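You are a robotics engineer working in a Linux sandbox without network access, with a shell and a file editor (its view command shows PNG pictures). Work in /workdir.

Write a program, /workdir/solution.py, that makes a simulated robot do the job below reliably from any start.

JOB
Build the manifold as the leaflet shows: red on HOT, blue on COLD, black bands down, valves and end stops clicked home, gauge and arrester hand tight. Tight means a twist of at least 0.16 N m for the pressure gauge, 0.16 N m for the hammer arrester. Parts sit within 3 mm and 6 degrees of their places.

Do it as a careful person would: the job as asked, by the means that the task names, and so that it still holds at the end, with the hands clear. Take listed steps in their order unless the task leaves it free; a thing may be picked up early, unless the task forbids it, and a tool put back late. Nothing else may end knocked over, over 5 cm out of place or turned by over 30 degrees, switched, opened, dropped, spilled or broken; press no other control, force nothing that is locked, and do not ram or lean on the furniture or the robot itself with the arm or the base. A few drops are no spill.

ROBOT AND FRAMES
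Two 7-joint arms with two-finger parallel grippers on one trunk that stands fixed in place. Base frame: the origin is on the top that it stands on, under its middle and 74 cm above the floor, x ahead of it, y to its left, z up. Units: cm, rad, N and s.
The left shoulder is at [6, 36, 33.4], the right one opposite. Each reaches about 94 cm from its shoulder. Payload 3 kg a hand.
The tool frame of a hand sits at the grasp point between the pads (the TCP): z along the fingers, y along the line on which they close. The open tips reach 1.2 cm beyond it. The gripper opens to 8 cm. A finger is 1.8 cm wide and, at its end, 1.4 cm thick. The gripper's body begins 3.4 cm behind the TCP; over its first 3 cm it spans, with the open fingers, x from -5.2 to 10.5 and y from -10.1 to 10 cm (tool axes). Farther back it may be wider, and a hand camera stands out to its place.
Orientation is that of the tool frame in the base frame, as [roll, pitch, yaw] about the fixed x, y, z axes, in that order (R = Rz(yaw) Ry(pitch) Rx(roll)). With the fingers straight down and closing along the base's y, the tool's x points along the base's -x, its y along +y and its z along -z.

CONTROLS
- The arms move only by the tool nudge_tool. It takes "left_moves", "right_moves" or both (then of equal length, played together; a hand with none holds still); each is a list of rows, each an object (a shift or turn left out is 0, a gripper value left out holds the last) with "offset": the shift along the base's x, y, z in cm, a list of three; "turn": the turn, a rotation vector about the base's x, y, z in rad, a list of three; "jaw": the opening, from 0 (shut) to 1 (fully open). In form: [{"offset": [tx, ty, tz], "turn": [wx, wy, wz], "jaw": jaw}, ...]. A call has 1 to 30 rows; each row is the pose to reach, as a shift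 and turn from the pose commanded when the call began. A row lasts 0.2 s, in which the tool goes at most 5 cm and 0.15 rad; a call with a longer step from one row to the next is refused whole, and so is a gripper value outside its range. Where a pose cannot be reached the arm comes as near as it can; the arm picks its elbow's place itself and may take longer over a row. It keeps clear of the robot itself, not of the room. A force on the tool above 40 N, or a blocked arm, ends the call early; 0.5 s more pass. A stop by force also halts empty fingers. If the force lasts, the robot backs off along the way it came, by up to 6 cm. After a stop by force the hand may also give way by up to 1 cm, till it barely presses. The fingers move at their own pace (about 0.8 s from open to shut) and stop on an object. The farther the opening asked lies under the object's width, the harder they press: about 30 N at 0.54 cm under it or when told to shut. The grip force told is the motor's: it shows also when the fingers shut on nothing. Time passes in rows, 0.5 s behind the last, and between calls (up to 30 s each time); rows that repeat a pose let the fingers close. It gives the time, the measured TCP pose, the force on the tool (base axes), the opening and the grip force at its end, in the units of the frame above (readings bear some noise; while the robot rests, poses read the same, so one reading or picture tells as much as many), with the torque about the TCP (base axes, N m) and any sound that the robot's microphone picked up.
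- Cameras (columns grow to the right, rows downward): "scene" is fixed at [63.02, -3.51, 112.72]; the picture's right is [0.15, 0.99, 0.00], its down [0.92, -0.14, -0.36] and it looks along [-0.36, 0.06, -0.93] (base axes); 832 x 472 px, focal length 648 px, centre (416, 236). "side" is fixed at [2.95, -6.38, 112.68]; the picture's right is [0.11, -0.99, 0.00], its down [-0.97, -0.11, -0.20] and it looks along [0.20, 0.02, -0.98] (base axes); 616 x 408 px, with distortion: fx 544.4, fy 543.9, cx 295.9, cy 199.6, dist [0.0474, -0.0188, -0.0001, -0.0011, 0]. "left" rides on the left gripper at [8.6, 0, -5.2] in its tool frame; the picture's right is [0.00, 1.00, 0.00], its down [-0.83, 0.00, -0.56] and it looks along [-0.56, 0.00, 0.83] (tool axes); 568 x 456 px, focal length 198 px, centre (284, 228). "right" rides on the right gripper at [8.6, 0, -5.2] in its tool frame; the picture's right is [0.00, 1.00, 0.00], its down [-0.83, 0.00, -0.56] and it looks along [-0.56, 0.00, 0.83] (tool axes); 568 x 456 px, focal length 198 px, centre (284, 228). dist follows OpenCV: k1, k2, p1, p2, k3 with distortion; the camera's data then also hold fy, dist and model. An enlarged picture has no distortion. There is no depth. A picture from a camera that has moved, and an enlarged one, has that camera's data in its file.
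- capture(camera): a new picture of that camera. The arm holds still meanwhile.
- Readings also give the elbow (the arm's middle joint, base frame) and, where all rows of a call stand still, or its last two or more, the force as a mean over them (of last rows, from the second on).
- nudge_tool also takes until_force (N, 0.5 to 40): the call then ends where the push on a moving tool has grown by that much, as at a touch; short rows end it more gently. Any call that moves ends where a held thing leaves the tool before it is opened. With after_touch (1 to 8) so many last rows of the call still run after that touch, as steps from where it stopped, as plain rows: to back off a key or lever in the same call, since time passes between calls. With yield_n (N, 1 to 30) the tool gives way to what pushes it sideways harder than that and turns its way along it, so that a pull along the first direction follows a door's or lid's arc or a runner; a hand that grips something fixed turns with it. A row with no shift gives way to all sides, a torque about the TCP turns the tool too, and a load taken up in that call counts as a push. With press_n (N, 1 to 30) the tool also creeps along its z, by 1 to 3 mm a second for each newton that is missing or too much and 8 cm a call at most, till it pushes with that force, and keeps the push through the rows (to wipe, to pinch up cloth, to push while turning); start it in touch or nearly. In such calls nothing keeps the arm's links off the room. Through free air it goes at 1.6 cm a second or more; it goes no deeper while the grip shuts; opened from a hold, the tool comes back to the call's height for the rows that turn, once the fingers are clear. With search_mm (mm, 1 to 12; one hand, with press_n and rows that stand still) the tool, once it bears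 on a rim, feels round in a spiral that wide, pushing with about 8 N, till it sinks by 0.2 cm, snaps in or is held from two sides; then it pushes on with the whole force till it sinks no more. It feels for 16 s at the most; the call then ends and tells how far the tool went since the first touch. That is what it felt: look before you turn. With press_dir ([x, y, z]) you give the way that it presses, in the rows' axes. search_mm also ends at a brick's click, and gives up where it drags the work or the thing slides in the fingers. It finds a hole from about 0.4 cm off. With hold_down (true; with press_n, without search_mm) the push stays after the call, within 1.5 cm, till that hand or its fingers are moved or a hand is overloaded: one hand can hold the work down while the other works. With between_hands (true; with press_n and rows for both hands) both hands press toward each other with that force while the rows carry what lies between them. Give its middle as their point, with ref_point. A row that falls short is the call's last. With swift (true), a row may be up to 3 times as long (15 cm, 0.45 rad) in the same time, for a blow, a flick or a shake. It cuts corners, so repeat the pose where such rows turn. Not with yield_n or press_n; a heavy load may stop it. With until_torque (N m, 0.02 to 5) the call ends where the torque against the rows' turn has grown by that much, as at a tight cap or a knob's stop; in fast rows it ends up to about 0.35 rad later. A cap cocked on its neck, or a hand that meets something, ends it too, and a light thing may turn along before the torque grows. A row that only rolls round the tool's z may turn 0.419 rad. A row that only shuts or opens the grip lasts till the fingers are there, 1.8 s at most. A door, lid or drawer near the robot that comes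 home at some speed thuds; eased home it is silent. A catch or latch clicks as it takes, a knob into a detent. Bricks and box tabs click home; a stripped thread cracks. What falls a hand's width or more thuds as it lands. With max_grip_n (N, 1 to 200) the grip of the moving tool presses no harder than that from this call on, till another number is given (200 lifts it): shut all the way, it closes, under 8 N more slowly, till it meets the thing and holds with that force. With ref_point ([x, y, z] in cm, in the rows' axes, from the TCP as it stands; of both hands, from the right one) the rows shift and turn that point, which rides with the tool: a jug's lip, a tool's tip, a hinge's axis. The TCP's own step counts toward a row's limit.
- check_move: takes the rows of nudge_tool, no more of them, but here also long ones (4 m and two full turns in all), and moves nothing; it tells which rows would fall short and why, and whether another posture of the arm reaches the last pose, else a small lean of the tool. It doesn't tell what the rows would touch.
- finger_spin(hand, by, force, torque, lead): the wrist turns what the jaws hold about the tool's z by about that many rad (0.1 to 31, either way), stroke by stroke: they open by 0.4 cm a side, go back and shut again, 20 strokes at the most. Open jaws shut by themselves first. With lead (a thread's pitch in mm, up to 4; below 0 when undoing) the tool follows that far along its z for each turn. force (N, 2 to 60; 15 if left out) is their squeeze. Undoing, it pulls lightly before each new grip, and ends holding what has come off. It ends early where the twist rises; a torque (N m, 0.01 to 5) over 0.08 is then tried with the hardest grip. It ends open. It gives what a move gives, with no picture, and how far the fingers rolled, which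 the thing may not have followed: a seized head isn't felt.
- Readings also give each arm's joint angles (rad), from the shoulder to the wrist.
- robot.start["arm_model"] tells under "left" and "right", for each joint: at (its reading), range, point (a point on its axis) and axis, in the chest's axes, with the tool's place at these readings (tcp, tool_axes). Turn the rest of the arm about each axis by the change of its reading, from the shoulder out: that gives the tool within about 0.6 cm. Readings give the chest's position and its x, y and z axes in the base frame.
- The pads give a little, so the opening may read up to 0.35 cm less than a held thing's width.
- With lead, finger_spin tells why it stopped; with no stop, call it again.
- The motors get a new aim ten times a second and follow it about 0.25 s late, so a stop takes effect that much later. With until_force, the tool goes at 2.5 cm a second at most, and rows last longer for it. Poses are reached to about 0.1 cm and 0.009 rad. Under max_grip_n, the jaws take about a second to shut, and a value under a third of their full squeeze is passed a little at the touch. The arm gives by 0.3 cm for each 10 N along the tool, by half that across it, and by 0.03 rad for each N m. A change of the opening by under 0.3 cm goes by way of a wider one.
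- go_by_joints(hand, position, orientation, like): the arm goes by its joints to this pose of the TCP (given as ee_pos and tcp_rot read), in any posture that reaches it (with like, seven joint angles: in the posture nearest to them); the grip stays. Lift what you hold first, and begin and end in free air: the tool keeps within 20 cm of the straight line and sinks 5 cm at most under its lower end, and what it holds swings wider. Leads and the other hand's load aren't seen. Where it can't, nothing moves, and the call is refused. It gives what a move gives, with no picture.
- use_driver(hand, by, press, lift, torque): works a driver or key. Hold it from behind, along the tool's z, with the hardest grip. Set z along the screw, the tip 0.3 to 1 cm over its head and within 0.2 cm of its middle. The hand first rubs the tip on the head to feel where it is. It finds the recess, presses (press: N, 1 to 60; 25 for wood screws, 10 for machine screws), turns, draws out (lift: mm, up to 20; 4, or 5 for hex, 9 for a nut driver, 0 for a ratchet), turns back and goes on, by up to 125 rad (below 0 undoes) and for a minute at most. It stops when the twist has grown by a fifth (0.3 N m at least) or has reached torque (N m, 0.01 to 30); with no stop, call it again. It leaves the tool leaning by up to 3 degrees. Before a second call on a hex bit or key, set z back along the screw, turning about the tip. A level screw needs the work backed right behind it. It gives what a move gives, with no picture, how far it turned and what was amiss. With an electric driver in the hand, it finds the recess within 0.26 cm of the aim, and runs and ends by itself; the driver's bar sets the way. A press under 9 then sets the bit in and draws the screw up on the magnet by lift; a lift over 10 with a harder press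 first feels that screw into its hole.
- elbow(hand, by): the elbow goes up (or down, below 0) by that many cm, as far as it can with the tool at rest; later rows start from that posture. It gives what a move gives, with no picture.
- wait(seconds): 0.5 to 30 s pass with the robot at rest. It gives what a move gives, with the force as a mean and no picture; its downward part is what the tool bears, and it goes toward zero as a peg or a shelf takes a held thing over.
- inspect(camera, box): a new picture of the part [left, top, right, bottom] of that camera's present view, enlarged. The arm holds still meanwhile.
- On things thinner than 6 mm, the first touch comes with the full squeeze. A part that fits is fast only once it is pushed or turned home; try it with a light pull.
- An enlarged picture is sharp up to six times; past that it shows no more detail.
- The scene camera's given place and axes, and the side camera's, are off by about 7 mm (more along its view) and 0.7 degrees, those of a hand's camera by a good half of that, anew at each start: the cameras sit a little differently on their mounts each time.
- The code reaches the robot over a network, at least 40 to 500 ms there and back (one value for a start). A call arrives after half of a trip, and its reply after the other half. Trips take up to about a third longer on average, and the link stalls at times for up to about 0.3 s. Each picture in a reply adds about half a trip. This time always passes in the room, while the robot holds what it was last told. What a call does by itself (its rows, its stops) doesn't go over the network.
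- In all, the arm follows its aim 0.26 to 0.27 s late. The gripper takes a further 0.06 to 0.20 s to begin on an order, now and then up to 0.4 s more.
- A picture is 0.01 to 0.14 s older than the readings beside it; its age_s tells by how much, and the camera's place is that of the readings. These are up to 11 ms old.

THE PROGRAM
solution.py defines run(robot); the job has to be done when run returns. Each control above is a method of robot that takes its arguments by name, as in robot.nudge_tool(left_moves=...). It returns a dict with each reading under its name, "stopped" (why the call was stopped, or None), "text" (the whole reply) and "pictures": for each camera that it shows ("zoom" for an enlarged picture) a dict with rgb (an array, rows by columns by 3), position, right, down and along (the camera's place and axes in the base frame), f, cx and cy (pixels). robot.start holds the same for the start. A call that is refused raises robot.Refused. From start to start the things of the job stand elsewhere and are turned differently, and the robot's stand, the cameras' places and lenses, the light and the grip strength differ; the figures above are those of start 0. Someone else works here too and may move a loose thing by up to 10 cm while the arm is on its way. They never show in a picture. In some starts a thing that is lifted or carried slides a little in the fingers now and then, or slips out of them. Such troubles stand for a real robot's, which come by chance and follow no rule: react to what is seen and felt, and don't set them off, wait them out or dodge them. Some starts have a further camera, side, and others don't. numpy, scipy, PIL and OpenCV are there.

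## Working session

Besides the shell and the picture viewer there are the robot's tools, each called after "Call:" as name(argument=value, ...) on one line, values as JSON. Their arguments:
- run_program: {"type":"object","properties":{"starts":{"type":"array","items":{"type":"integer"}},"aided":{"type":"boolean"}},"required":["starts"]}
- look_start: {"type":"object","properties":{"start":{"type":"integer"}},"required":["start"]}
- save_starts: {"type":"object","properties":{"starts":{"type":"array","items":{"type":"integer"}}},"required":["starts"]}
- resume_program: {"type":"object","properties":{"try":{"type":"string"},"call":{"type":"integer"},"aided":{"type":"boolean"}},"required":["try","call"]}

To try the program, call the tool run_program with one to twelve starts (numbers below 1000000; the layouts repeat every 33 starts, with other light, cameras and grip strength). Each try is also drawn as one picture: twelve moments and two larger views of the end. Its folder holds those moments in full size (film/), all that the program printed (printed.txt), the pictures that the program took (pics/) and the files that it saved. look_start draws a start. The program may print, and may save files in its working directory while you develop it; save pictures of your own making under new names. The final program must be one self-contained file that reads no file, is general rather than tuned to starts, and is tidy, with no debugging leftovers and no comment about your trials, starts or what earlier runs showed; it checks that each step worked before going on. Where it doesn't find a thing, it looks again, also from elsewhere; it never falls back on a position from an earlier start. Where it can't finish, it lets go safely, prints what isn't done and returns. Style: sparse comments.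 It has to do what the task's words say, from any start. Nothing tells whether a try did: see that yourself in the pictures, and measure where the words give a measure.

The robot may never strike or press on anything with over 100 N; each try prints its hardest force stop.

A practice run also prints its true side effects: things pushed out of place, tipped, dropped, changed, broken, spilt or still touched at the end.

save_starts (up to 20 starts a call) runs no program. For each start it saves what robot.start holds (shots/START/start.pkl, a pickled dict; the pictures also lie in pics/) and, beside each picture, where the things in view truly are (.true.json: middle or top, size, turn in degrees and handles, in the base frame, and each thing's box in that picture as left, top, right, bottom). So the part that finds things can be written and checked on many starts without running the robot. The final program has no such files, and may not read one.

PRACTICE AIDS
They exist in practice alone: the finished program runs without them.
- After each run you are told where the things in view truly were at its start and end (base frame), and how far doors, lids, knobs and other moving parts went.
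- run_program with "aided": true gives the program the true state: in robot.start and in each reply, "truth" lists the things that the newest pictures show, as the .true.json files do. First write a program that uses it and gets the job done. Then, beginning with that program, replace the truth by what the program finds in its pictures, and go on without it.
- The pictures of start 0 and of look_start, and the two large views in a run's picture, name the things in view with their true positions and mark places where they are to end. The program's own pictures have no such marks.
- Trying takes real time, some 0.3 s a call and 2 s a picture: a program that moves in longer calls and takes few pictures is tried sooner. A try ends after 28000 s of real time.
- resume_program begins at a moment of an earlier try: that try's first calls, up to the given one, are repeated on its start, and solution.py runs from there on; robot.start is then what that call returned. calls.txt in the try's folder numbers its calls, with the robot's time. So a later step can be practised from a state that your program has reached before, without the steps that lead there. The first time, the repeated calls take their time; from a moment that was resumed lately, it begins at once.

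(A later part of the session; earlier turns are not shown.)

```bash
cd /workdir; cat src/f_plan.py
```

```text
# ---------------------------------------------------------------- choosing grasps


@dataclass(frozen=True)
class Grip:
    """How a shape is held: the tool's height on it, the stretch fit for the pads, its width there,
    the tilt that it rights itself from, and the height of a shoulder that the pads must stay over."""
    height: float
    stretch: tuple
    width: float
    tilt: float = 0.0
    shoulder: float = -9.0


GRIPS = {GAUGE: Grip(4.3, (3.1, 5.3), 4.95), ARRESTER: Grip(7.5, (2.6, 9.2), 2.75), VALVE: Grip(5.4, (4.2, 5.75), 2.36, 0.08, 4.15),
         RISER: Grip(5.9, (0.1, 7.7), 1.25), STOP: Grip(1.45, (0.3, 2.3), 2.25, 0.33, 0.25)}
FLATS = Grip(4.75, (2.2, 4.1), 2.6)  # a valve by its hexagon, to turn it in its seat
YAWS, LEANS = np.arange(72) * np.pi / 36, np.arange(-7, 8) * 0.15
DIRECT, STAND_UP, LAY_DOWN, SHIFT = range(4)
SPARE, FIRM = 1.3, 0.5


@dataclass(eq=False)
class Grasp:
    cost: float
    arm: Arm
    part: Part
    p: np.ndarray
    R: np.ndarray
    opening: float
    scope: float = 1.0


def sweep_costs(arm, bench, p, R, widths):
    """Infinite where the hand cannot go in along its fingers to these poses, and dearer where it is a close thing."""
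    cost, points = arm.strain(p, R), hand_points(*widths)
    for back in (0, 0.7, 1.5, 3, 5, STANDOFF, 12):
        free = np.isfinite(cost)
        there = (p - back * R[:, :, 2])[free], R[free]
        cost[free] += np.where(np.minimum(bench.room(points, *there), arm.wrist_room(bench, *there)) > 0.12, 0, np.inf)
    free = np.isfinite(cost)
    margin = np.min([arm.margin(points, p[free] - back * R[free, :, 2], R[free]) for back in np.arange(6) * 0.4], 0)
    cost[free] += 1.5 * ramp(-bench.room(points, p[free], R[free], wide=True), -0.6, 1.0) + margin_costs(margin)
    return cost


def margin_costs(margin):
    return np.where(margin > -0.25, 15 * ramp(-margin, -0.15, 0.1), np.inf)


def viewpoints(arm, target, bench, eyes, count):
    """Tool poses that look down on the target, each from as new a side as can be; eyes gathers the camera's places."""
    x, y, z, yaw, lean = every(np.arange(-16, 17, 4), np.arange(-16, 17, 4), max(target[2], 12) + np.array([12, 16]), YAWS[::4], [0, 0.45])
    p, R = target * [1, 1, 0] + np.stack([x, y, z], -1), tool(yaw, lean)
    eye = p + R @ LENS_PLACE
    sight = np.einsum("ni,nij->nj", unit(target - eye), R @ LENS_AXES)
    cost = 4 * arm.strain(p, R) + 9 * ramp(-p[:, 0], -20, -10) + 8 * np.hypot(sight[:, 0], sight[:, 1] + 0.3) + 0.1 * np.linalg.norm(target - eye, axis=1)
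    points, order = hand_points(8.0)[::3], np.argsort(cost)[:500]
    p, R, eye, cost = p[order], R[order], eye[order], cost[order]
    cost[(np.minimum(bench.room(points, p, R, wide=True), arm.margin(points, p, R)) < 2) | (arm.wrist_room(bench, p, R) < 2)] = np.inf
    for _ in range(count):
        crowding = sum(np.exp(-((eye - other) ** 2).sum(1) / 200) for other in eyes)
        k = np.argmin(cost + 5 * crowding + 0.15 * np.linalg.norm(rotvec(R @ arm.R.T), axis=1))
        if np.isfinite(cost[k]):
            eyes.append(eye[k])
            cost += 10 * (np.linalg.norm(eye - eye[k], axis=1) < 6)
            yield p[k], R[k]


def upright_lean(axis):
    """The tool's lean at which a part with this axis (in the tool's frame) stands upright."""
    return np.arctan2(np.copysign(np.hypot(axis[..., 0], axis[..., 1]), axis[..., 0]), -axis[..., 2])


def endwise(hold):
    return abs(hold.R[1, 2]) > 0.7


def breadth(hold):
    """How far apart the pads stand on a part that lies so in the tool's frame."""
    return hold.shape.length if endwise(hold) else GRIPS[hold.shape].width


def squared(hold):
    """The part as the closing pads set it: midway between them and square to them."""
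    axis = unit(hold.R[:, 2] * ([0, 1, 0] if endwise(hold) else [1, 0, 1]))
    return replace(hold, p=hold.middle * [1, 0, 1] - axis * hold.shape.length / 2, R=swing(hold.R[:, 2], axis) @ hold.R)


def seat_costs(arm, goal, bench):
    """What it costs to put a part in its place, by the tool's lean and its yaw from the goal's x axis."""
    lean, yaw = every(LEANS, YAWS)
    grip, R = GRIPS[goal.shape], tool(yaw + bearing(goal.R[:, 0]), lean)
    cost = sweep_costs(arm, bench, np.tile(goal.at(grip.height), (len(R), 1)), R, [grip.width + SPARE])
    cost += np.where(lean > 0, 2, 5) * np.abs(lean) + 4 * (goal.shape in THREADED) * (lean != 0)
    return with_leeway(cost.reshape(len(LEANS), -1), goal.shape)


def with_leeway(cost, shape):
    """The cost by yaw, with room to either side, and for a thread room to turn it clockwise."""
    return np.max([np.roll(cost, k, -1) for k in range(-1, 7 if shape in THREADED else 2)], 0)


def pad_contact(stretch, foot, axis):
    """How much of this stretch of a part lies between the pads, from its foot and axis in the tool's frame."""
    ends = (np.array([[-0.8, -0.7], [0.8, 1.1]]) - foot[..., None, ::2]) / (axis[..., None, ::2] + 1e-9)
    return np.minimum(ends.max(-2).min(-1), stretch[1]) - np.maximum(ends.min(-2).max(-1), stretch[0])


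def hand_choices(arm, part, plain):
    """Yaws and leans of the tool, shifts of the part from the middle of the pads, and heights on it that are worth a try."""
    axis, out = part.R[:, 2], (part.p - arm.shoulder) * [1, 1, 0]
    height = GRIPS[part.shape].height
    if abs(axis[2]) < 0.9:
        leans, height = np.arange(-12, 22) / 20, height + 0.3 * (part.shape is STOP)
        if plain:
            shifts, height = ([0.7, 1.0], [height, height + 1.4]) if part.shape is RISER else ([0, 0.35], height)
            return every(bearing(axis) + [0, np.pi], leans, [0, -0.3, -0.6], 0, shifts, height)
        heights = height - np.array([0, -1.4, 1.5, 3, 4] if part.shape in (RISER, ARRESTER) else [0, 4.4] if part.shape is VALVE else 0)
        return every(bearing(axis) + np.add.outer([0, np.pi], [0, -0.2, 0.2]), leans, np.arange(-3, 3) / 4, [0, -0.6, 0.6, -1.2, 1.2, -2.2, 2.2],
                     [0, 0.35, 0.7, 1.0], heights)
    if axis[2] < 0:
        height = 3.9 if part.shape is GAUGE else 0.8
    if plain:
        return every(YAWS, LEANS[4:], 0, 0, [0, 0.35], height)
    if np.linalg.norm(out) < 14:
        return every(bearing(out) + np.arange(-7, 8) / 8, np.arange(17, 27) / 25, np.arange(-5, 4) / 6,
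                     [0, -1.2, 1.2, -2, 2, -2.5, 2.5], np.arange(9) / 6, height)
    return every(YAWS, LEANS[4:], [0, -0.5, 0.5], [0, -1.2, 1.2, -2.2, 2.2], [0, 0.35, 0.7], height)


def grasps(arm, part, bench, seating, plain=True):
    """The arm's grasps of a part, roughly the cheapest first."""
    grip, axis = GRIPS[part.shape], part.R[:, 2]
    if not np.isfinite(arm.strain(part.p + UP * 10, tool(YAWS[::6]))).any() and arm.side * part.p[1] < 0:
        return
    yaw, lean, x, y, z, height = hand_choices(arm, part, plain)
    R, centre = tool(yaw, lean), np.stack([x, y, z], -1)
    held_axis = axis @ R
    lowest = grip.shoulder + 1.2 * np.abs(held_axis[:, 2]) + 0.9 * np.abs(held_axis[:, 0])
    height = np.where((axis[2] > -0.9) & (height > grip.shoulder), np.maximum(height, lowest), height)[:, None]
    p = part.p + axis * height - np.einsum("nij,nj->ni", R, centre)
    opening = np.minimum(grip.width + SPARE + 2 * np.abs(y), 8)
    proper, contact = (pad_contact(stretch, centre - held_axis * height, held_axis)
                       for stretch in (grip.stretch, (0.25, grip.stretch[1]) if part.shape is VALVE else grip.stretch))
    low, high, r = part.shape.stack[:, :3].T
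    rear = (z[:, None] + held_axis[:, 2:] * (np.r_[low, high] - height) - np.sqrt(1.0001 - held_axis[:, 2:] ** 2) * np.r_[r, r]).min(1)

    upright = upright_lean(held_axis * [1, 0, 1])
    row = np.rint((upright + 0.045 * np.sign(upright) - LEANS[0]) / 0.15).astype(int)
    handle = bearing(np.einsum("nij,nj->ni", tool(0 * yaw, upright), part.R[:, 0] @ R))
    padded = np.pad(seating, ((1, 1), (0, 0)), constant_values=np.inf)
    row, column = (row + 1).clip(0, len(padded) - 1), np.rint(-handle / YAWS[1]).astype(int) % len(YAWS)
    seat_cost = padded[row, column] if part.shape is VALVE else padded.min(1)[row]

    standing = upright - np.clip(upright, -grip.tilt, grip.tilt)
    corners = np.array([[0.9, 1.2], [-0.9, 1.2], [10.8, -3.4], [-5.3, -4.45]])
    depth = (np.cos(standing)[:, None] * corners[:, 1] - np.sin(standing)[:, None] * corners[:, 0]).max(1)
    stands = (np.abs(standing) < 1.0) & ((p - part.p) @ axis > depth + 0.2)
    direct, lies = np.isfinite(seat_cost) & (proper > FIRM + 0.25), (-2.3 < upright) & (upright < 2.75)
    kind = np.select([direct, stands, lies], [DIRECT, STAND_UP, LAY_DOWN], SHIFT)
    cost = np.where(kind == DIRECT, seat_cost, 8 * kind + 2 * np.abs(standing)) + np.abs(lean)
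    cost += 3 * np.abs(y) + np.abs(x) + 1.5 * z + 4 * ramp(-contact, -1.4, -0.3) + 15 * np.abs(held_axis[:, 1])

    order = np.flatnonzero((contact > 0.35) & (rear > -3.2) & (opening - 2 * np.abs(y) > grip.width + 0.7) & np.isfinite(arm.strain(p, R)))
    corners = np.concatenate(hand_boxes(grip.width))
    order = order[bench.room(corners, p[order], R[order]) > 0.12]
    least = cost[order] + arm.strain(p[order], R[order]) + margin_costs(arm.margin(corners, p[order], R[order]))
    order, least, ready = order[np.argsort(least)][:np.isfinite(least).sum()], np.r_[np.sort(least), np.full(300, np.inf)], []
    for start in range(0, len(order), 300):
        batch = order[start:start + 300]
        for wide in np.unique(opening[batch]):
            some = batch[opening[batch] == wide]
            cost[some] += sweep_costs(arm, bench, p[some], R[some], np.arange(wide, grip.width - 0.1, -SPARE))
        ready = sorted([*ready, *batch[np.isfinite(cost[batch])]], key=lambda k: -cost[k])
        while ready and cost[ready[-1]] < least[start + 300] + 1.5:
            k = ready.pop()
            yield Grasp(cost[k], arm, part, p[k], R[k], opening[k])


def end_grasps(arm, part, bench):
    """Grasps of a lying part by its two ends, to move one that no finger fits beside."""
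    length = part.shape.length
    if abs(part.R[2, 2]) > 0.4 or length + SPARE > 8:
        return
    side, skew, lean, x, z = every([-np.pi / 2, np.pi / 2], [0, -0.15, 0.15], LEANS, np.arange(-3, 4) * 0.3, np.arange(6) * 0.3)
    R = tool(bearing(part.R[:, 2]) + side + skew, lean)
    p = part.middle - x[:, None] * R[:, :, 0] - z[:, None] * R[:, :, 2]
    cost = 8 * SHIFT + np.abs(lean) + 3 * np.hypot(x, z) + 15 * np.abs(skew) + sweep_costs(arm, bench, p, R, [length, length + SPARE])
    for k in np.argsort(cost)[:np.isfinite(cost).sum()]:
        yield Grasp(cost[k], arm, part, p[k], R[k], length + SPARE)


def resting_places(arm, bench, board, away_from):
    """Tool poses that set the held part down in the open, upright if it can be, and how the part then rests."""
    held, grip = arm.held, GRIPS[arm.held.shape]
    openness = sum(ndi.distance_transform_edt(np.isclose(bench.bare, level), bench.CELL) for level in (0, MAT_TOP))
    to_things = ndi.distance_transform_edt(bench.bare < 2, bench.CELL)
    spots = board.at(plane(TABLE[0] + [4, 8, 0], TABLE[-1] - 3, 2.0, 0.0).reshape(-1, 3))
    apart = np.min([np.linalg.norm((spots - point)[:, :2], axis=1) for point in [arm.shoulder] + [part.middle for part in away_from]], 0)
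    spots = spots[(apart > 17) & (bench.height(openness, spots) > held.shape.radius + 0.8)]
    spots[:, 2] = bench.height(bench.bare, spots)
    standing = upright_lean(held.R[:, 2])
    for share in (0, 0.5, 1):
        goal, anchor, lying = np.copysign(share * np.pi, standing), share * held.shape.length, share == 0.5
        slack = max(grip.tilt, 0.3 * lying)
        leans = np.unique([standing - goal - np.clip(standing - goal, -s, s) for s in np.linspace(0, slack, 4)])
        leans = leans[np.abs(leans) < 1.1]
        if not len(leans):
            continue
        k, yaw, lean = every(np.arange(len(spots)), YAWS[::3], leans)
        R, octant = tool(yaw, lean) @ squared(held).R @ held.R.T, yaw // (np.pi / 4)
        p = spots[k] - R @ held.at(anchor)
        p[:, 2] = spots[k, 2] - (R[:len(leans), 2] @ np.concatenate(held.hulls()).T).min(1)[np.arange(len(k)) % len(leans)]
        covered = spots[k] + np.linspace(-0.5, 0.5, 5)[:, None, None] * (R @ held.R[:, 2]) * held.shape.length * lying
        edge = bench.height(openness, covered).min(0)
        cost = (3 * np.abs(standing - goal - lean) + 0.02 * np.linalg.norm(p - arm.p, axis=1) - spots[k, 2]
                - 0.3 * np.minimum(bench.height(to_things, spots[k]), 10) - 0.3 * np.minimum(edge, 5))
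        order = np.flatnonzero((edge > held.shape.radius + 0.8) & np.isfinite(arm.strain(p, R)))
        order = order[bench.room(np.concatenate(hand_boxes(breadth(held))), p[order], R[order]) > 0.12]
        order = order[np.argsort(cost[order] + arm.strain(p[order], R[order]))]
        order = order[np.sort(np.unique(8 * k[order] + octant[order], return_index=True)[1])]
        for batch in np.array_split(order, len(order) // 50 + 1):
            cost[batch] += sweep_costs(arm, bench, p[batch], R[batch], [breadth(held), breadth(held) + SPARE])
            batch = batch[np.argsort(cost[batch])]
            for n in batch[np.sort(np.unique(octant[batch], return_index=True)[1])]:
                if np.isfinite(cost[n]):
                    part = held.carried(p[n], R[n])
                    axis = unit(part.R[:, 2] * ([1, 1, 0] if lying else UP))
                    foot = spots[k[n]] + UP * held.shape.radius * lying - axis * anchor
                    yield p[n], R[n], replace(part, p=foot, R=swing(part.R[:, 2], axis) @ part.R)
```

```bash
cd /workdir; cat src/g_job.py
```

```text
# ---------------------------------------------------------------- the job

# The height of each part's foot when it is home, and how deep it has then gone in.
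HOME = {GAUGE: (7.1, 1.1), ARRESTER: (7.1, 1.1), VALVE: (7.68, 2.2), RISER: (11.85, 1.83), STOP: (17.85, 1.8)}
PUSH = {VALVE: 32, RISER: 8, STOP: 22}
TWIST, HOVER = 0.24, SLIDE + 0.8
ZONES = [(-22, -18), (-8, -30), (10, -26), (17, -3), (13, 32), (-6, 33)]


@dataclass(eq=False)
class Seat:
    """A place in the manifold, and the part that sits there."""
    name: str
    goal: Part
    below: "Seat" = None
    part: Part = None
    fast: bool = False
    surveys: int = 0

    def takes(self, part):
        return part.shape is self.goal.shape and part.colour == self.goal.colour

    def aim(self):
        """The goal, moved over the mouth of the part below as that really stands."""
        if not (self.below and self.below.part):
            return self.goal
        return self.goal.shifted((self.below.part.top - self.goal.p) * [1, 1, 0])

    def gap(self, part):
        """How far the part's foot is over its home."""
        return part.p[2] - self.goal.p[2]

    def error(self):
        """How far the part is off its place sideways or turned; 1 is as much as is safe."""
        if self.goal.shape in THREADED:
            return 0.0
        offset = self.part.top - self.goal.top if self.below else self.part.middle - self.goal.middle
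        return max(np.hypot(*offset[:2]) / 0.3, np.linalg.norm(rotvec(self.part.R @ self.goal.R.T)) / np.radians(4.5))


def leaflet_steps(board):
    """The seats in the leaflet's order. The valves' handles point away from the HOT side."""
    def seat(shape, x, y, colour=None, below=None):
        goal = Part(shape, board.at([x, y, HOME[shape][0]]), turn(UP * (board.yaw + np.pi)), colour)
        number = "" if shape in THREADED else f" {round(2 - y / 7)}"
        return Seat(f"{shape.name}{number} on {'HOT' if x == HOT else 'COLD'}", goal, below)

    outlets = [(x, y, colour) for x, colour in ((HOT, RED), (COLD, BLUE)) for y in STUBS[2::-1, 1]]
    valves = [seat(VALVE, *outlet) for outlet in outlets]
    risers = [seat(RISER, *outlet, valve) for outlet, valve in zip(outlets, valves)]
    stops = [seat(STOP, x, y, None, riser) for (x, y, _), riser in zip(outlets, risers)]
    return [[seat(GAUGE, COLD, PORT_Y), seat(ARRESTER, HOT, PORT_Y)], valves[:3], valves[3:], risers[:3], risers[3:], stops]


class Job:
    def __init__(self, robot):
        self.robot, self.arms = robot, [Arm(robot, "left"), Arm(robot, "right")]
        self.arm, self.board, self.ground = self.arms[0], None, None
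        self.fixed, self.barred = [box([-20, -76, 0], [100, 76, 25])], None
        self.steps, self.loose, self.eyes, self.tried = [], [], [], []
        self.doubt, self.taken = None, None

    @property
    def seats(self):
        return [seat for step in self.steps for seat in step]

    def things(self, without=()):
        return [part for part in self.loose + [seat.part for seat in self.seats if seat.part] if part not in without]

    def bench(self, without=(), extra=()):
        return Bench(TRUNK + self.fixed + all_hulls(self.things(without) + list(extra)))

    def seat_bench(self, seat):
        return self.bench([other.part for other in self.seats if np.linalg.norm((other.goal.p - seat.goal.p)[:2]) < 1])

    def occluders(self, part):
        near = [other for other in self.things([part]) + self.board.fittings() if np.linalg.norm((other.middle - part.middle)[:2]) < 20]
        return all_hulls([other for other in near if other.shape not in (STUB, RISER) or other.top[2] > part.middle[2] + 1], 0.1)

    # -------- getting about

    def park(self, arm):
        away = np.linalg.norm(arm.p - arm.rest) > 3
        if away:
            self.go(arm.rest, tool(0.0), arm=arm)
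        if arm.contortion > (0.4 if away else 1.0):
            arm.unwind()

    def use(self, arm):
        self.arm = arm
        self.park(self.arms[arm is self.arms[0]])
        if arm.contortion > 1.0:
            self.park(arm)

    def way(self, arm, p, R, back=0):
        """Legs to a point that far behind the pose, from where the arm can go on to it and get up and away again; else None."""
        clear = p - STANDOFF * R[:, 2]
        for berth, legs in arm.routes(p + back, R, self.bench()):
            onward = [(p, R), (clear, R), (arm.outside(np.r_[clear[:2], max(clear[2], 27)], R, berth, clear), R)]
            if arm.can_follow(legs + onward * bool(np.any(back))):
                return legs
        return None

    def go(self, p, R, opening=None, arm=None):
        arm = arm or self.arm
        legs = self.way(arm, p, R) or next((legs for _, legs in arm.routes(p, R, self.bench())), None)
        if legs is None:
            raise Setback(f"the {arm.name} arm finds no free way")
        arm.follow(legs, opening)

    def let_go(self, opening=None):
        arm = self.arm
        arm.held = None
        arm.jaws(opening or arm.width + SPARE)
        arm.move(arm.p - STANDOFF * arm.R[:, 2], pace=2.0)

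    # -------- looking

    def look_at(self, target, half, count):
        """Views from several sides, by the hand in use unless the place is on the other one's side or it finds no way."""
        arms, views = sorted(self.arms, key=lambda arm: -arm.side * target[1] - 24 * (arm is self.arm)), []
        for arm in arms * 2:
            self.use(arm)
            for p, R in viewpoints(arm, target, self.bench(), self.eyes, count + 2):
                if legs := self.way(arm, p, R):
                    arm.follow(legs, 8.0)
                    views.append(arm.look(target, half))
                if len(views) == count:
                    self.eyes = self.eyes[-16:]
                    return views
        raise Setback("the place cannot be seen")

    def find_jig(self):
        """Finds the board, calibrates both cameras on it, and returns the views taken."""
        for arm in self.arms:
            self.park(arm)
        for arm, x in product(self.arms, (36, 48)):
            self.use(arm)
            self.go(np.array([x, 0.0, 32]), tool(-0.3 * arm.side), 8.0)
            views = [arm.look()]
            arm.camera.wood = np.median(chroma(views[0].rgb[60:260, 140:420]).reshape(-1, 2), 0)
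            board = find_board(views[0])
            if board:
                self.fixed = [box([-20, -76, 0], [100, 76, 12]), board.at(box([22, -60, 0], [60, 60, 25]))]
                views += self.stub_views(arm, board) + self.stub_views(self.arms[arm is self.arms[0]], board)
                if calibrate(views[1:], board):
                    views[0].settle()
                    self.board, self.steps = board, leaflet_steps(board)
                    return views
        raise Stuck("the board was not found")

    def stub_views(self, arm, board):
        self.use(arm)
        views = []
        for roll, aside, z, lean in ((0.8, 6, 22, 0), (2.1, -6, 21, 0), (-0.3, 0, 16, 0), (-0.8, 0, 20, 0.5), (-2.1, 6, 22, 0)):
            yaw = bearing(board.p - arm.shoulder) + arm.side * (roll - np.pi / 4)
            self.go(board.p + (1.5 + 8 * lean) * heading(yaw) + aside * heading(yaw + np.pi / 2) + UP * z, tool(yaw, lean), 8.0)
            views.append(arm.look())
        return views

    def survey(self, views=()):
        """Looks over the whole table for the leaflet and the loose parts."""
        board, views = self.board, list(views)
        for zone in sorted((board.at([*zone, 3]) for zone in ZONES), key=lambda zone: -self.arm.side * zone[1]):
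            views += self.look_at(zone, 19, 2)
        if not self.ground:
            furniture = find_leaflet(views, board) + [board.at(hull) for hull in TRAY]
            woodwork = [board.at(hull) for hull in (MAT, *WOODWORK)]
            self.fixed = furniture + woodwork + all_hulls(board.fittings())
            self.ground, self.barred = Bench(woodwork), Bench(furniture + TRUNK)
        self.search(views, board.p, 60)

    def search(self, views, centre, radius):
        """Finds anew the loose parts within that far of the centre."""
        self.loose = [part for part in self.loose if np.linalg.norm((part.middle - centre)[:2]) > radius]
        search = Search(views, self.board.hulls() + all_hulls(self.things(), 0.2), self.ground)
        table = self.board.at(TABLE + np.sign(TABLE) * [8, 3, 0])
        seeds = search.seeds(np.maximum(centre - radius - 3, table.min(0)), np.minimum(centre + radius + 3, table.max(0)))
        seeds = [seed for seed in seeds if np.linalg.norm((seed - centre)[:2]) < radius + 3 and self.barred.height(self.barred.bare, seed) < 3.5
                 and all(np.linalg.norm((seed - arm.shoulder)[:2]) > 8.5 for arm in self.arms)]
        for part in search.parts(seeds, {seat.goal.shape for seat in self.seats if not seat.part}):
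            if part.gaps(self.ground)[0] < 1.0 and all(np.linalg.norm(part.middle - other.middle) > 1.5 for other in self.things()):
                self.loose.append(grounded(part))

    def missing(self):
        empty = [seat for seat in self.seats if not seat.part]
        return [seat for seat in empty if sum(seat.takes(part) for part in self.loose) < sum(seat.takes(other.goal) for other in empty)]

    def look_again(self, seat):
        """Backs away from the place where something went wrong and finds out how things stand there."""
        place, self.doubt = self.doubt, None
        self.let_go(min(self.arm.width + 2.5, 8))
        if np.linalg.norm((place - seat.goal.p)[:2]) < 4:
            self.inspect([seat])
        if not seat.part:
            place = np.r_[place[:2], 2]
            self.search(self.look_at(place, 15, 3), place, 14)
            if self.missing():
                self.survey()

    def confirm(self, part, views):
        """The part's pose from close by."""
        others = self.occluders(part)
        give = (0.5, 0.5, 0.03, 0.015, 0.015, 0.015) if part.standing else (0.5, 0.5, 0.2, 0.1, 0.1, 0.2)
        fit = refine(part, views, others, self.ground, give, reach=0.5)
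        if fit.match < 0.45 or np.linalg.norm(fit.middle - part.middle) > 0.6:
            raise Setback(f"the {part.shape.name} is not where it was", part.middle)
        if part in self.loose:
            flipped = part.shape in (RISER, STOP) and np.diff(likeness([fit, fit.reversed()], views, others)[1]) > 0.35
            seen = fit.reversed() if flipped else dress(fit, views, 0.35)
            if seen.colour != fit.colour or np.linalg.norm(rotvec(seen.R @ fit.R.T)) > 0.25:
                self.loose[self.loose.index(part)] = seen
                raise Setback(f"the {part.shape.name} is not as it seemed")
        return true_handle(fit, views, others, self.ground)

    def check_hold(self):
        """Measures how the part sits in the fingers, since it may have slid down or been knocked askew."""
        arm, part = self.arm, self.arm.load
        view, others = arm.look(part.middle - UP * 0.8, part.shape.length / 2 + 1.9), self.occluders(part)
        axes = frame(arm.R @ (arm.R[2] * [1, 0, 1]), np.cross(arm.R[:, 1], UP))
        fits, scores = [], []
        for tilts in ([0], [-0.15, 0.15, -0.3, 0.3, -0.45, 0.45]):
            for tilt, slide in product(tilts, np.arange(5) * 0.6):
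                guess = part.shifted(-arm.p - slide * axes[:, 2]).carried(arm.p, turn(tilt * arm.R[:, 1]))
                fit = refine(guess, [view], others, self.ground, (0.08, 0.03, 0.3, 0.005, 0.05, 0.005), axes)
                aside, _, down = (fit.middle - guess.middle) @ axes - [0, 0, slide]
                fits.append(fit)
                scores.append(fit.match - 2 * abs(aside) - 0.1 * abs(down) - 0.3 * abs(tilt))
            if max(fit.match for fit in fits) > (0.85 if part.shape is RISER else 0.55):
                break
        agreement, contrast = likeness(fits, [view], others)
        fit = fits[np.argmax(scores + agreement + 0.3 * contrast)]
        if fit.match > 0.4:
            arm.held = true_handle(fit, [view], others, self.ground).within(arm.p, arm.R)
        return fit.match > 0.4

    def track(self, views, pairs=()):
        """Follows the board, which slides easily, by its bare stubs and by pairs of expected and seen points."""
        arm, pairs = self.arm, list(pairs)
        stubs = [seat.goal.at(STUB_TOP - seat.goal.p[2]) for seat in self.seats if seat.goal.shape is VALVE and not seat.part]
        hulls = all_hulls(self.things() + ([arm.load] if arm.held else []), 0.5)
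        for view in views:
            hidden = view.cover([hull for hull in hulls if hull[:, 2].max() > STUB_TOP]).view(np.uint8)
            shown = [stub for stub in stubs if view.sees(stub) and not sample(hidden, view.project(stub))]
            for reach in (1.2, 3.0):
                found = [(stub, view.onto(uv, STUB_TOP)) for stub in shown if (uv := stub_centre(view, stub, reach)) is not None]
                if found:
                    break
            pairs += found
        if not pairs:
            return
        expected, seen = np.array(pairs).transpose(1, 0, 2) - self.board.p

        def misfit(x):
            return np.r_[np.ravel((expected @ turn(UP * x[2]).T - seen)[:, :2] + x[:2]), 0.2 * x[:2], 4 * x[2]]

        fit = least_squares(misfit, np.r_[np.median(seen - expected, 0)[:2], 0], loss="soft_l1", f_scale=0.04)
        if views and (np.hypot(*fit.fun[:-3].reshape(-1, 2).T) < 0.15).sum() < 2 and np.abs(seen - expected).max() > 0.3:
            return
        R = turn(UP * fit.x[2])
        p = self.board.p + np.r_[fit.x[:2], 0] - R @ self.board.p
        for seat in self.seats:
            seat.goal, seat.part = seat.goal.carried(p, R), seat.part and seat.part.carried(p, R)

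    def inspect(self, seats):
        """Measures what sits in these seats."""
        middle = np.mean([seat.goal.middle for seat in seats], 0)
        views = self.look_at(middle, 4 + max(np.linalg.norm(seat.goal.p - middle) for seat in seats), 3)
        self.track(views)
        fits = {}
        for seat in seats:
            aim, others = seat.aim(), self.occluders(seat.part or seat.aim())
            fit = replace(aim, match=0.0)
            for shift in (*np.outer([0, 0.7, 1.4], UP), *0.7 * heading(YAWS[::12]), *1.4 * heading(YAWS[::8])):
                if fit.match < 0.7:
                    other = refine(aim.shifted(shift), views, others, self.ground, (0.2, 0.2, 0.5, 0.05, 0.05, 0.01))
                    fit = max(fit, other, key=lambda fit: fit.match - (0.3 if seat.fast else 0.08) * np.linalg.norm(fit.p - aim.p))
            fits[seat] = true_handle(dress(fit, views), views, others, self.ground) if fit.match > 0.4 else None
        valves = [(seat.goal.at(1.5), fit.at(1.5)) for seat, fit in fits.items() if fit and seat.fast and fit.shape is VALVE]
        if len(valves) > 2:
            self.track([], valves)
        for seat, fit in fits.items():
            home = fit is not None and seat.gap(fit) < 0.35
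            if seat.fast and not home and len(seats) > 1:
                self.inspect([seat])
< truncated lines 286-331 >
        arm.move(p - 0.8 * STANDOFF * R[:, 2], R, rest=1)
        if arm.move(p - 0.7 * R[:, 2], R, pace=0.5, rest=2, until_force=4) and arm.move(p, R, pace=0.2, rest=2, until_force=4):
            arm.home_in(p, R, 0.1)
        if np.linalg.norm(arm.p - p) > 0.7:
            raise Setback(f"the hand did not get to the {part.shape.name}", part.middle)
        views.append(arm.look(part.middle, half))
        hold = self.confirm(part, views).within(arm.p, arm.R)
        arm.jaws(breadth(hold))
        arm.squeeze(force)
        if not -0.5 < arm.width - breadth(hold) < 0.7:
            raise Setback(f"the fingers missed the {part.shape.name}", part.middle)
        arm.held = squared(hold)
        self.tried.remove(grasp)

    def pick(self, grasp):
        self.take_hold(grasp)
        self.loose.remove(grasp.part)
        self.taken = grasp.part
        self.arm.move(self.arm.outside(self.arm.p + UP * 3, self.arm.R, 15), pace=1.0, rest=1)

    def set_down(self, seat, away_from=()):
        """Puts the held part where it can be taken better, or else back where it was."""
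        arm, seatings = self.arm, self.seatings(seat)
        later = self.bench(extra=[other.goal for other in self.seats[:self.seats.index(seat)]])
        places = []
        for p, R, part in islice(resting_places(arm, self.bench(), self.board, away_from), 200):
            cost = min((grasp.cost for hand in self.arms for grasp in islice(grasps(hand, part, later, seatings[hand]), 1)), default=40)
            places.append((cost + 0.02 * len(places), p, R, part))
            if len(places) >= 6 and min(place[0] for place in places) < 4 + 0.07 * len(places):
                break
        places = [place[1:] for place in sorted(places, key=lambda place: place[0])[:10]]
        p, R, part = next((place for place in places if self.way(arm, *place[:2], UP * HOVER)), (*self.taken.tool_for(arm.held), self.taken))
        aim = arm.held.carried(p, R)
        self.go(p + UP * HOVER, R)
        self.check_hold()
        arm.lower(*aim.tool_for(arm.held), 0.6, 2.5)
        arm.unload()
        self.loose.append(part)
        self.let_go()

    def insert(self, seat, plans=3):
        """Carries the held part to its seat and gets it caught there; tells whether that worked, or None if it is not held for that."""
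        arm, shape, aim = self.arm, seat.goal.shape, seat.aim()
        grip, depth = GRIPS[shape], HOME[shape][1]
        spins = turn(np.outer([0.0] if shape is VALVE else YAWS, UP))
        R = spins @ aim.R @ arm.held.R.T
        cost = with_leeway(sweep_costs(arm, self.seat_bench(seat), aim.p - R @ arm.held.p, R, [grip.width + SPARE]), shape)

        def pose(spin, rise=0.0):
            return replace(seat.aim(), R=spin @ seat.goal.R).shifted(UP * rise).tool_for(arm.held)

        def fit_to_insert():
            return abs(upright_lean(arm.held.R[:, 2])) < 1.12 and pad_contact(grip.stretch, arm.held.p, arm.held.R[:, 2]) > FIRM

        choices = [spins[k] for k in np.argsort(cost)[:24:3] if np.isfinite(cost[k]) and fit_to_insert()]
        spin = next((spin for spin in choices if self.way(arm, *pose(spin), UP * (depth + HOVER))), None)
        if spin is None:
            return None
        self.go(*pose(spin, depth + HOVER))
        for rim in (depth - 0.25, depth - 0.7):
            if not seat.below:
                self.track([arm.look()])
            if not (self.check_hold() and fit_to_insert()):
                break
            if np.linalg.norm(rotvec(pose(spin)[1] @ arm.R.T)) > 0.15 and plans > 1:
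                return self.insert(seat, plans - 1)
            arm.heard = ""
            if shape in THREADED:
                arm.squeeze(GENTLE)
            if not arm.lower(*pose(spin, rim), depth + 0.4 - rim, 0.45):
                arm.press(3)
                if seat.gap(arm.load) > rim:
                    arm.press(9, rest=10, search_mm=3.5)
            if seat.gap(arm.load) < depth - 0.25 and self.catch(seat):
                return True
            arm.move(arm.p + UP * (depth + 0.4 - seat.gap(arm.load)), pace=0.3)
            arm.squeeze(FULL)
            arm.move(*pose(spin, depth + HOVER), pace=1.0, rest=2)
        return False

    def catch(self, seat):
        return self.start_thread() if seat.goal.shape in THREADED else self.press_home(seat)

    def press_home(self, seat):
        """Pushes in short steps, giving way to the side so that nothing jams or ends up crooked."""
        arm, shape = self.arm, seat.goal.shape
        for _ in range(30):
            push = arm.force - arm.zero
            if seat.fast or "snap" in arm.heard or push[2] > PUSH[shape] or seat.gap(arm.load) < -1.0:
                break
            arm.move(arm.p + np.clip(0.015 * push, -0.1, 0.1) * [1, 1, 0] - UP * 0.2, rest=2)
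        bottomed = push[2] > PUSH[shape] and -0.9 < seat.gap(arm.load) < 0.5
        arm.unload()
        return seat.fast or "snap" in arm.heard or bottomed and (shape is not VALVE or arm.is_caught(0.68))

    def start_thread(self):
        """Turns the part under a light push till its thread takes."""
        arm, roll = self.arm, turn(-0.35 * UP)
        for _ in range(3):
            arm.press(3)
            arm.press(3, arm.load.p + roll @ (arm.p - arm.load.p), roll @ arm.R, rest=2)
            if arm.is_caught():
                return True
        return False

    def screw_home(self, seat):
        """Spins a started part tight; one that is held askew is only let go, to be taken anew."""
        arm, hold = self.arm, self.arm.held
        seat.part, opening = arm.load, arm.width + SPARE
        arm.unload()
        if np.abs(hold.R[0, 2]) < 0.04 and abs(hold.at(GRIPS[hold.shape].height)[0]) < 0.15:
            arm.held, centre, middle = None, arm.p, arm.R
            for _ in range(9):
                arm.read(self.robot.finger_spin(hand=arm.name, by=2 * np.pi, lead=1.4, torque=0.08))
                if "no room" in arm.stopped:
                    arm.move(R=middle)
                elif "nothing" in arm.stopped:
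                    break
                elif arm.stopped and self.tighten(90 / breadth(hold)):
                    self.track([], [(seat.goal.p, arm.p)] * bool(np.linalg.norm((arm.p - seat.goal.p)[:2]) > 0.4))
                    seat.part, seat.fast = seat.goal, True
                    break
                arm.move(arm.p + np.clip(centre - arm.p, -0.2, 0.2) * [1, 1, 0])
        self.let_go(opening)

    def tighten(self, force):
        """Twists on in small steps; tells whether the part then holds against a steady twist."""
        arm, twists = self.arm, [0.0, 0.0]
        arm.move(R=turn(UP * max(-1.8 - arm.posture(arm.p, arm.R)[1], 0)) @ arm.R)
        arm.squeeze(force)
        while len(twists) < 30 and min(twists[-2:]) < TWIST:
            arm.move(R=turn(-UP * np.interp(twists[-1], [0.17, TWIST], [0.025, 0.006])) @ arm.R, rest=2)
            twists.append(abs(arm.moment[2]))
        arm.jaws(arm.width + SPARE)
        return min(twists[-2:]) >= TWIST

    def grip_in_seat(self, seat):
        """Takes hold of a part that is in its seat but not yet right, sets it straight and gets it caught, or else lifts it out."""
        arm, part, bench = self.arm, seat.part, self.seat_bench(seat)
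        aim = (seat.goal if seat.fast else seat.aim()).shifted(UP * seat.gap(part))
        if part.shape is VALVE:
            off = rotvec(part.R @ aim.R.T)[2]
            aim.R = turn(UP * (off - np.clip(off, -1.1, 1.1))) @ aim.R
            grip, R = FLATS, tool(bearing(aim.R[:, 0]) + YAWS[::12])
        else:
            part.R = frame(part.R[:, 2], aim.R[:, 0])
            grip, R = GRIPS[part.shape], tool(*every(YAWS[::2], 0.0 if part.shape in THREADED else LEANS[5:12:2]))
        p, now = np.tile(part.at(grip.height), (len(R), 1)), R if part.shape in THREADED else part.R @ aim.R.T @ R
        cost = sum(sweep_costs(arm, bench, p, axes, [grip.width + SPARE]) for axes in (R, now)) + 3 * np.abs(R[:, 2, 0])
        for k in np.argsort(cost)[:20]:
            if np.isfinite(cost[k]) and self.way(arm, p[k], now[k], -STANDOFF * now[k, :, 2]):
                break
        else:
            self.use(self.arms[arm is self.arms[0]])
            raise Setback(f"the {arm.name} hand cannot get at the {seat.name}")
        self.take_hold(Grasp(cost[k], arm, part, p[k], now[k], grip.width + SPARE), GENTLE if part.shape in THREADED else FULL)
        arm.held.R = frame(arm.held.R[:, 2], aim.R[:, 0] @ R[k])
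        arm.zero, arm.heard = np.zeros(3), ""
        if part.shape in THREADED and arm.is_caught():
            return True
        if arm.move(*aim.tool_for(arm.held), pace=0.1, rest=2, until_force=25):
            arm.home_in(*aim.tool_for(arm.held))
        if self.catch(seat):
            return True
        seat.part, seat.fast = None, False
        arm.move(arm.p + UP * (HOME[part.shape][1] + 1), pace=0.3)
        arm.squeeze(FULL)
        return False

    # -------- the leaflet

    def persist(self, action, seat):
        """Repeats the action as long as it asks for another go or meets with a setback, which is cleared up first."""
        for arm in self.arms:
            arm.bumps.clear()
        for _ in range(14):
            try:
                if self.arm.held:
                    self.set_down(seat)
                if self.doubt is not None:
                    self.look_again(seat)
                if not action(seat):
                    return
            except (Setback, self.robot.Refused) as setback:
                print(f"{seat.name}: {setback}")
                self.doubt = getattr(setback, "place", None)
        raise Stuck(f"too much went wrong with the {seat.name}")

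    def fit(self, seat):
        if seat.below and not seat.below.fast:
            self.persist(self.fit, seat.below)
            self.inspect([seat.below])
        elif seat.part:
            self.make_fast(seat, self.grip_in_seat(seat))
        elif grasp := self.choose([part for part in self.loose if seat.takes(part)], seat):
            self.pick(grasp)
            self.make_fast(seat, self.insert(seat))
        elif seat.surveys and self.make_room(seat):
            self.tried.clear()
        elif seat.surveys < 3:
            seat.surveys += 1
            self.tried.clear()
            self.inspect([seat])
            self.survey()
        else:
            raise Stuck(f"no {seat.goal.shape.name} is in sight and in reach")
        return not seat.fast

    def make_fast(self, seat, caught):
        """Finishes with a part that is caught in its seat; any other is put down for a new try."""
        if not caught:
            self.set_down(seat)
            if caught is not None:
                self.inspect([seat.below] if seat.below else [other for other in self.seats if other.part or other is seat])
        elif seat.goal.shape in THREADED:
            self.screw_home(seat)
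            if not seat.fast:
                self.inspect([seat])
        else:
            pushed_twice, seat.part = seat.part is not None, seat.aim()
            self.let_go()
            seat.fast = "snap" in self.arm.heard or pushed_twice or seat.goal.shape is RISER

    def make_room(self, seat):
        """Moves aside a loose part that keeps the hands from the part wanted; tells whether there was one."""
        wanted, bare = [part for part in self.loose if seat.takes(part)], self.bench(self.loose)
        others = {part: Bench(part.hulls()) for part in self.loose if part not in wanted}

        def blockers(grasp):
            return [part for part, bench in others.items() if np.isinf(sweep_costs(grasp.arm, bench, grasp.p[None], grasp.R[None], [grasp.opening]))]

        crowds = map(blockers, islice(self.options(wanted, self.seatings(seat), dict.fromkeys(wanted, bare)), 0, 200, 5))
        for part in dict.fromkeys(part for crowd in sorted(crowds, key=len) for part in crowd):
            home = next(other for other in self.seats[::-1] if other.takes(part))
            if grasp := self.choose([part], home):
                self.pick(grasp)
                self.set_down(home, wanted)
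                return True
        return False

    def bring_out(self, seat):
        """Moves into the open, while there is still room, an end stop that the finished columns would shut in."""
        columns = [other.goal for step in self.steps[:-1] for other in step]
        seatings, stops = self.seatings(seat), [part for part in self.loose if seat.takes(part)]
        for part in stops:
            later = self.bench([other for other in self.loose if other is part or other not in stops], columns)
            cost = min((grasp.cost for grasp in islice(self.options([part], seatings, {part: later}), 1)), default=99)
            grasp = self.choose([part], seat) if cost > 12 else None
            if grasp and grasp.cost < cost - 3:
                self.pick(grasp)
                return True
        return False

    def build(self):
        self.survey(self.find_jig())
        if self.missing():
            self.survey()
        with suppress(Stuck):
            self.persist(self.bring_out, self.steps[-1][0])
        for step in self.steps:
            todo = step
            for limit in (0.8, 0.9, 1.0, np.inf, np.inf):
                for seat in todo:
                    self.persist(self.fit, seat)
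                self.persist(lambda _: self.inspect(step), step[0])
                todo = [seat for seat in step if not seat.fast or seat.error() > limit]
                if not todo:
                    break
            else:
                raise Stuck(f"the {todo[0].name} does not stay in its place")

    def finish(self):
        """Puts down whatever is still held and takes the hands away."""
        for _ in range(3):
            try:
                if self.arm.held:
                    self.set_down(self.steps[-1][0])
                elif self.doubt is not None:
                    self.let_go()
                for arm in self.arms:
                    self.park(arm)
                return
            except Setback as setback:
                print(setback)
                self.doubt = None
                if self.arm.held:
                    self.arm.move(self.arm.p * [1, 1, 0], pace=0.5, until_force=3)
                self.let_go()


def grounded(part):
    """The part, put on the table, the mat or the woodwork if it stands that close to one."""
    lowest = min(part.p[2], part.top[2])
    gap = min((level - lowest for level in (0, MAT_TOP, 2.8)), key=abs)
    return part.shifted(UP * gap) if part.standing and abs(gap) < 0.45 else part


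def run(robot):
    job = Job(robot)
    for stage in (job.build, job.finish):
        try:
            stage()
        except Exception as trouble:
            print(f"Stopped: {trouble}")
    undone = [seat.name for seat in job.seats if not seat.fast or seat.error() > 1] if job.steps else ["the whole manifold"]
    print(f"Not done: {', '.join(undone)}" if undone else "The manifold is built.")
```

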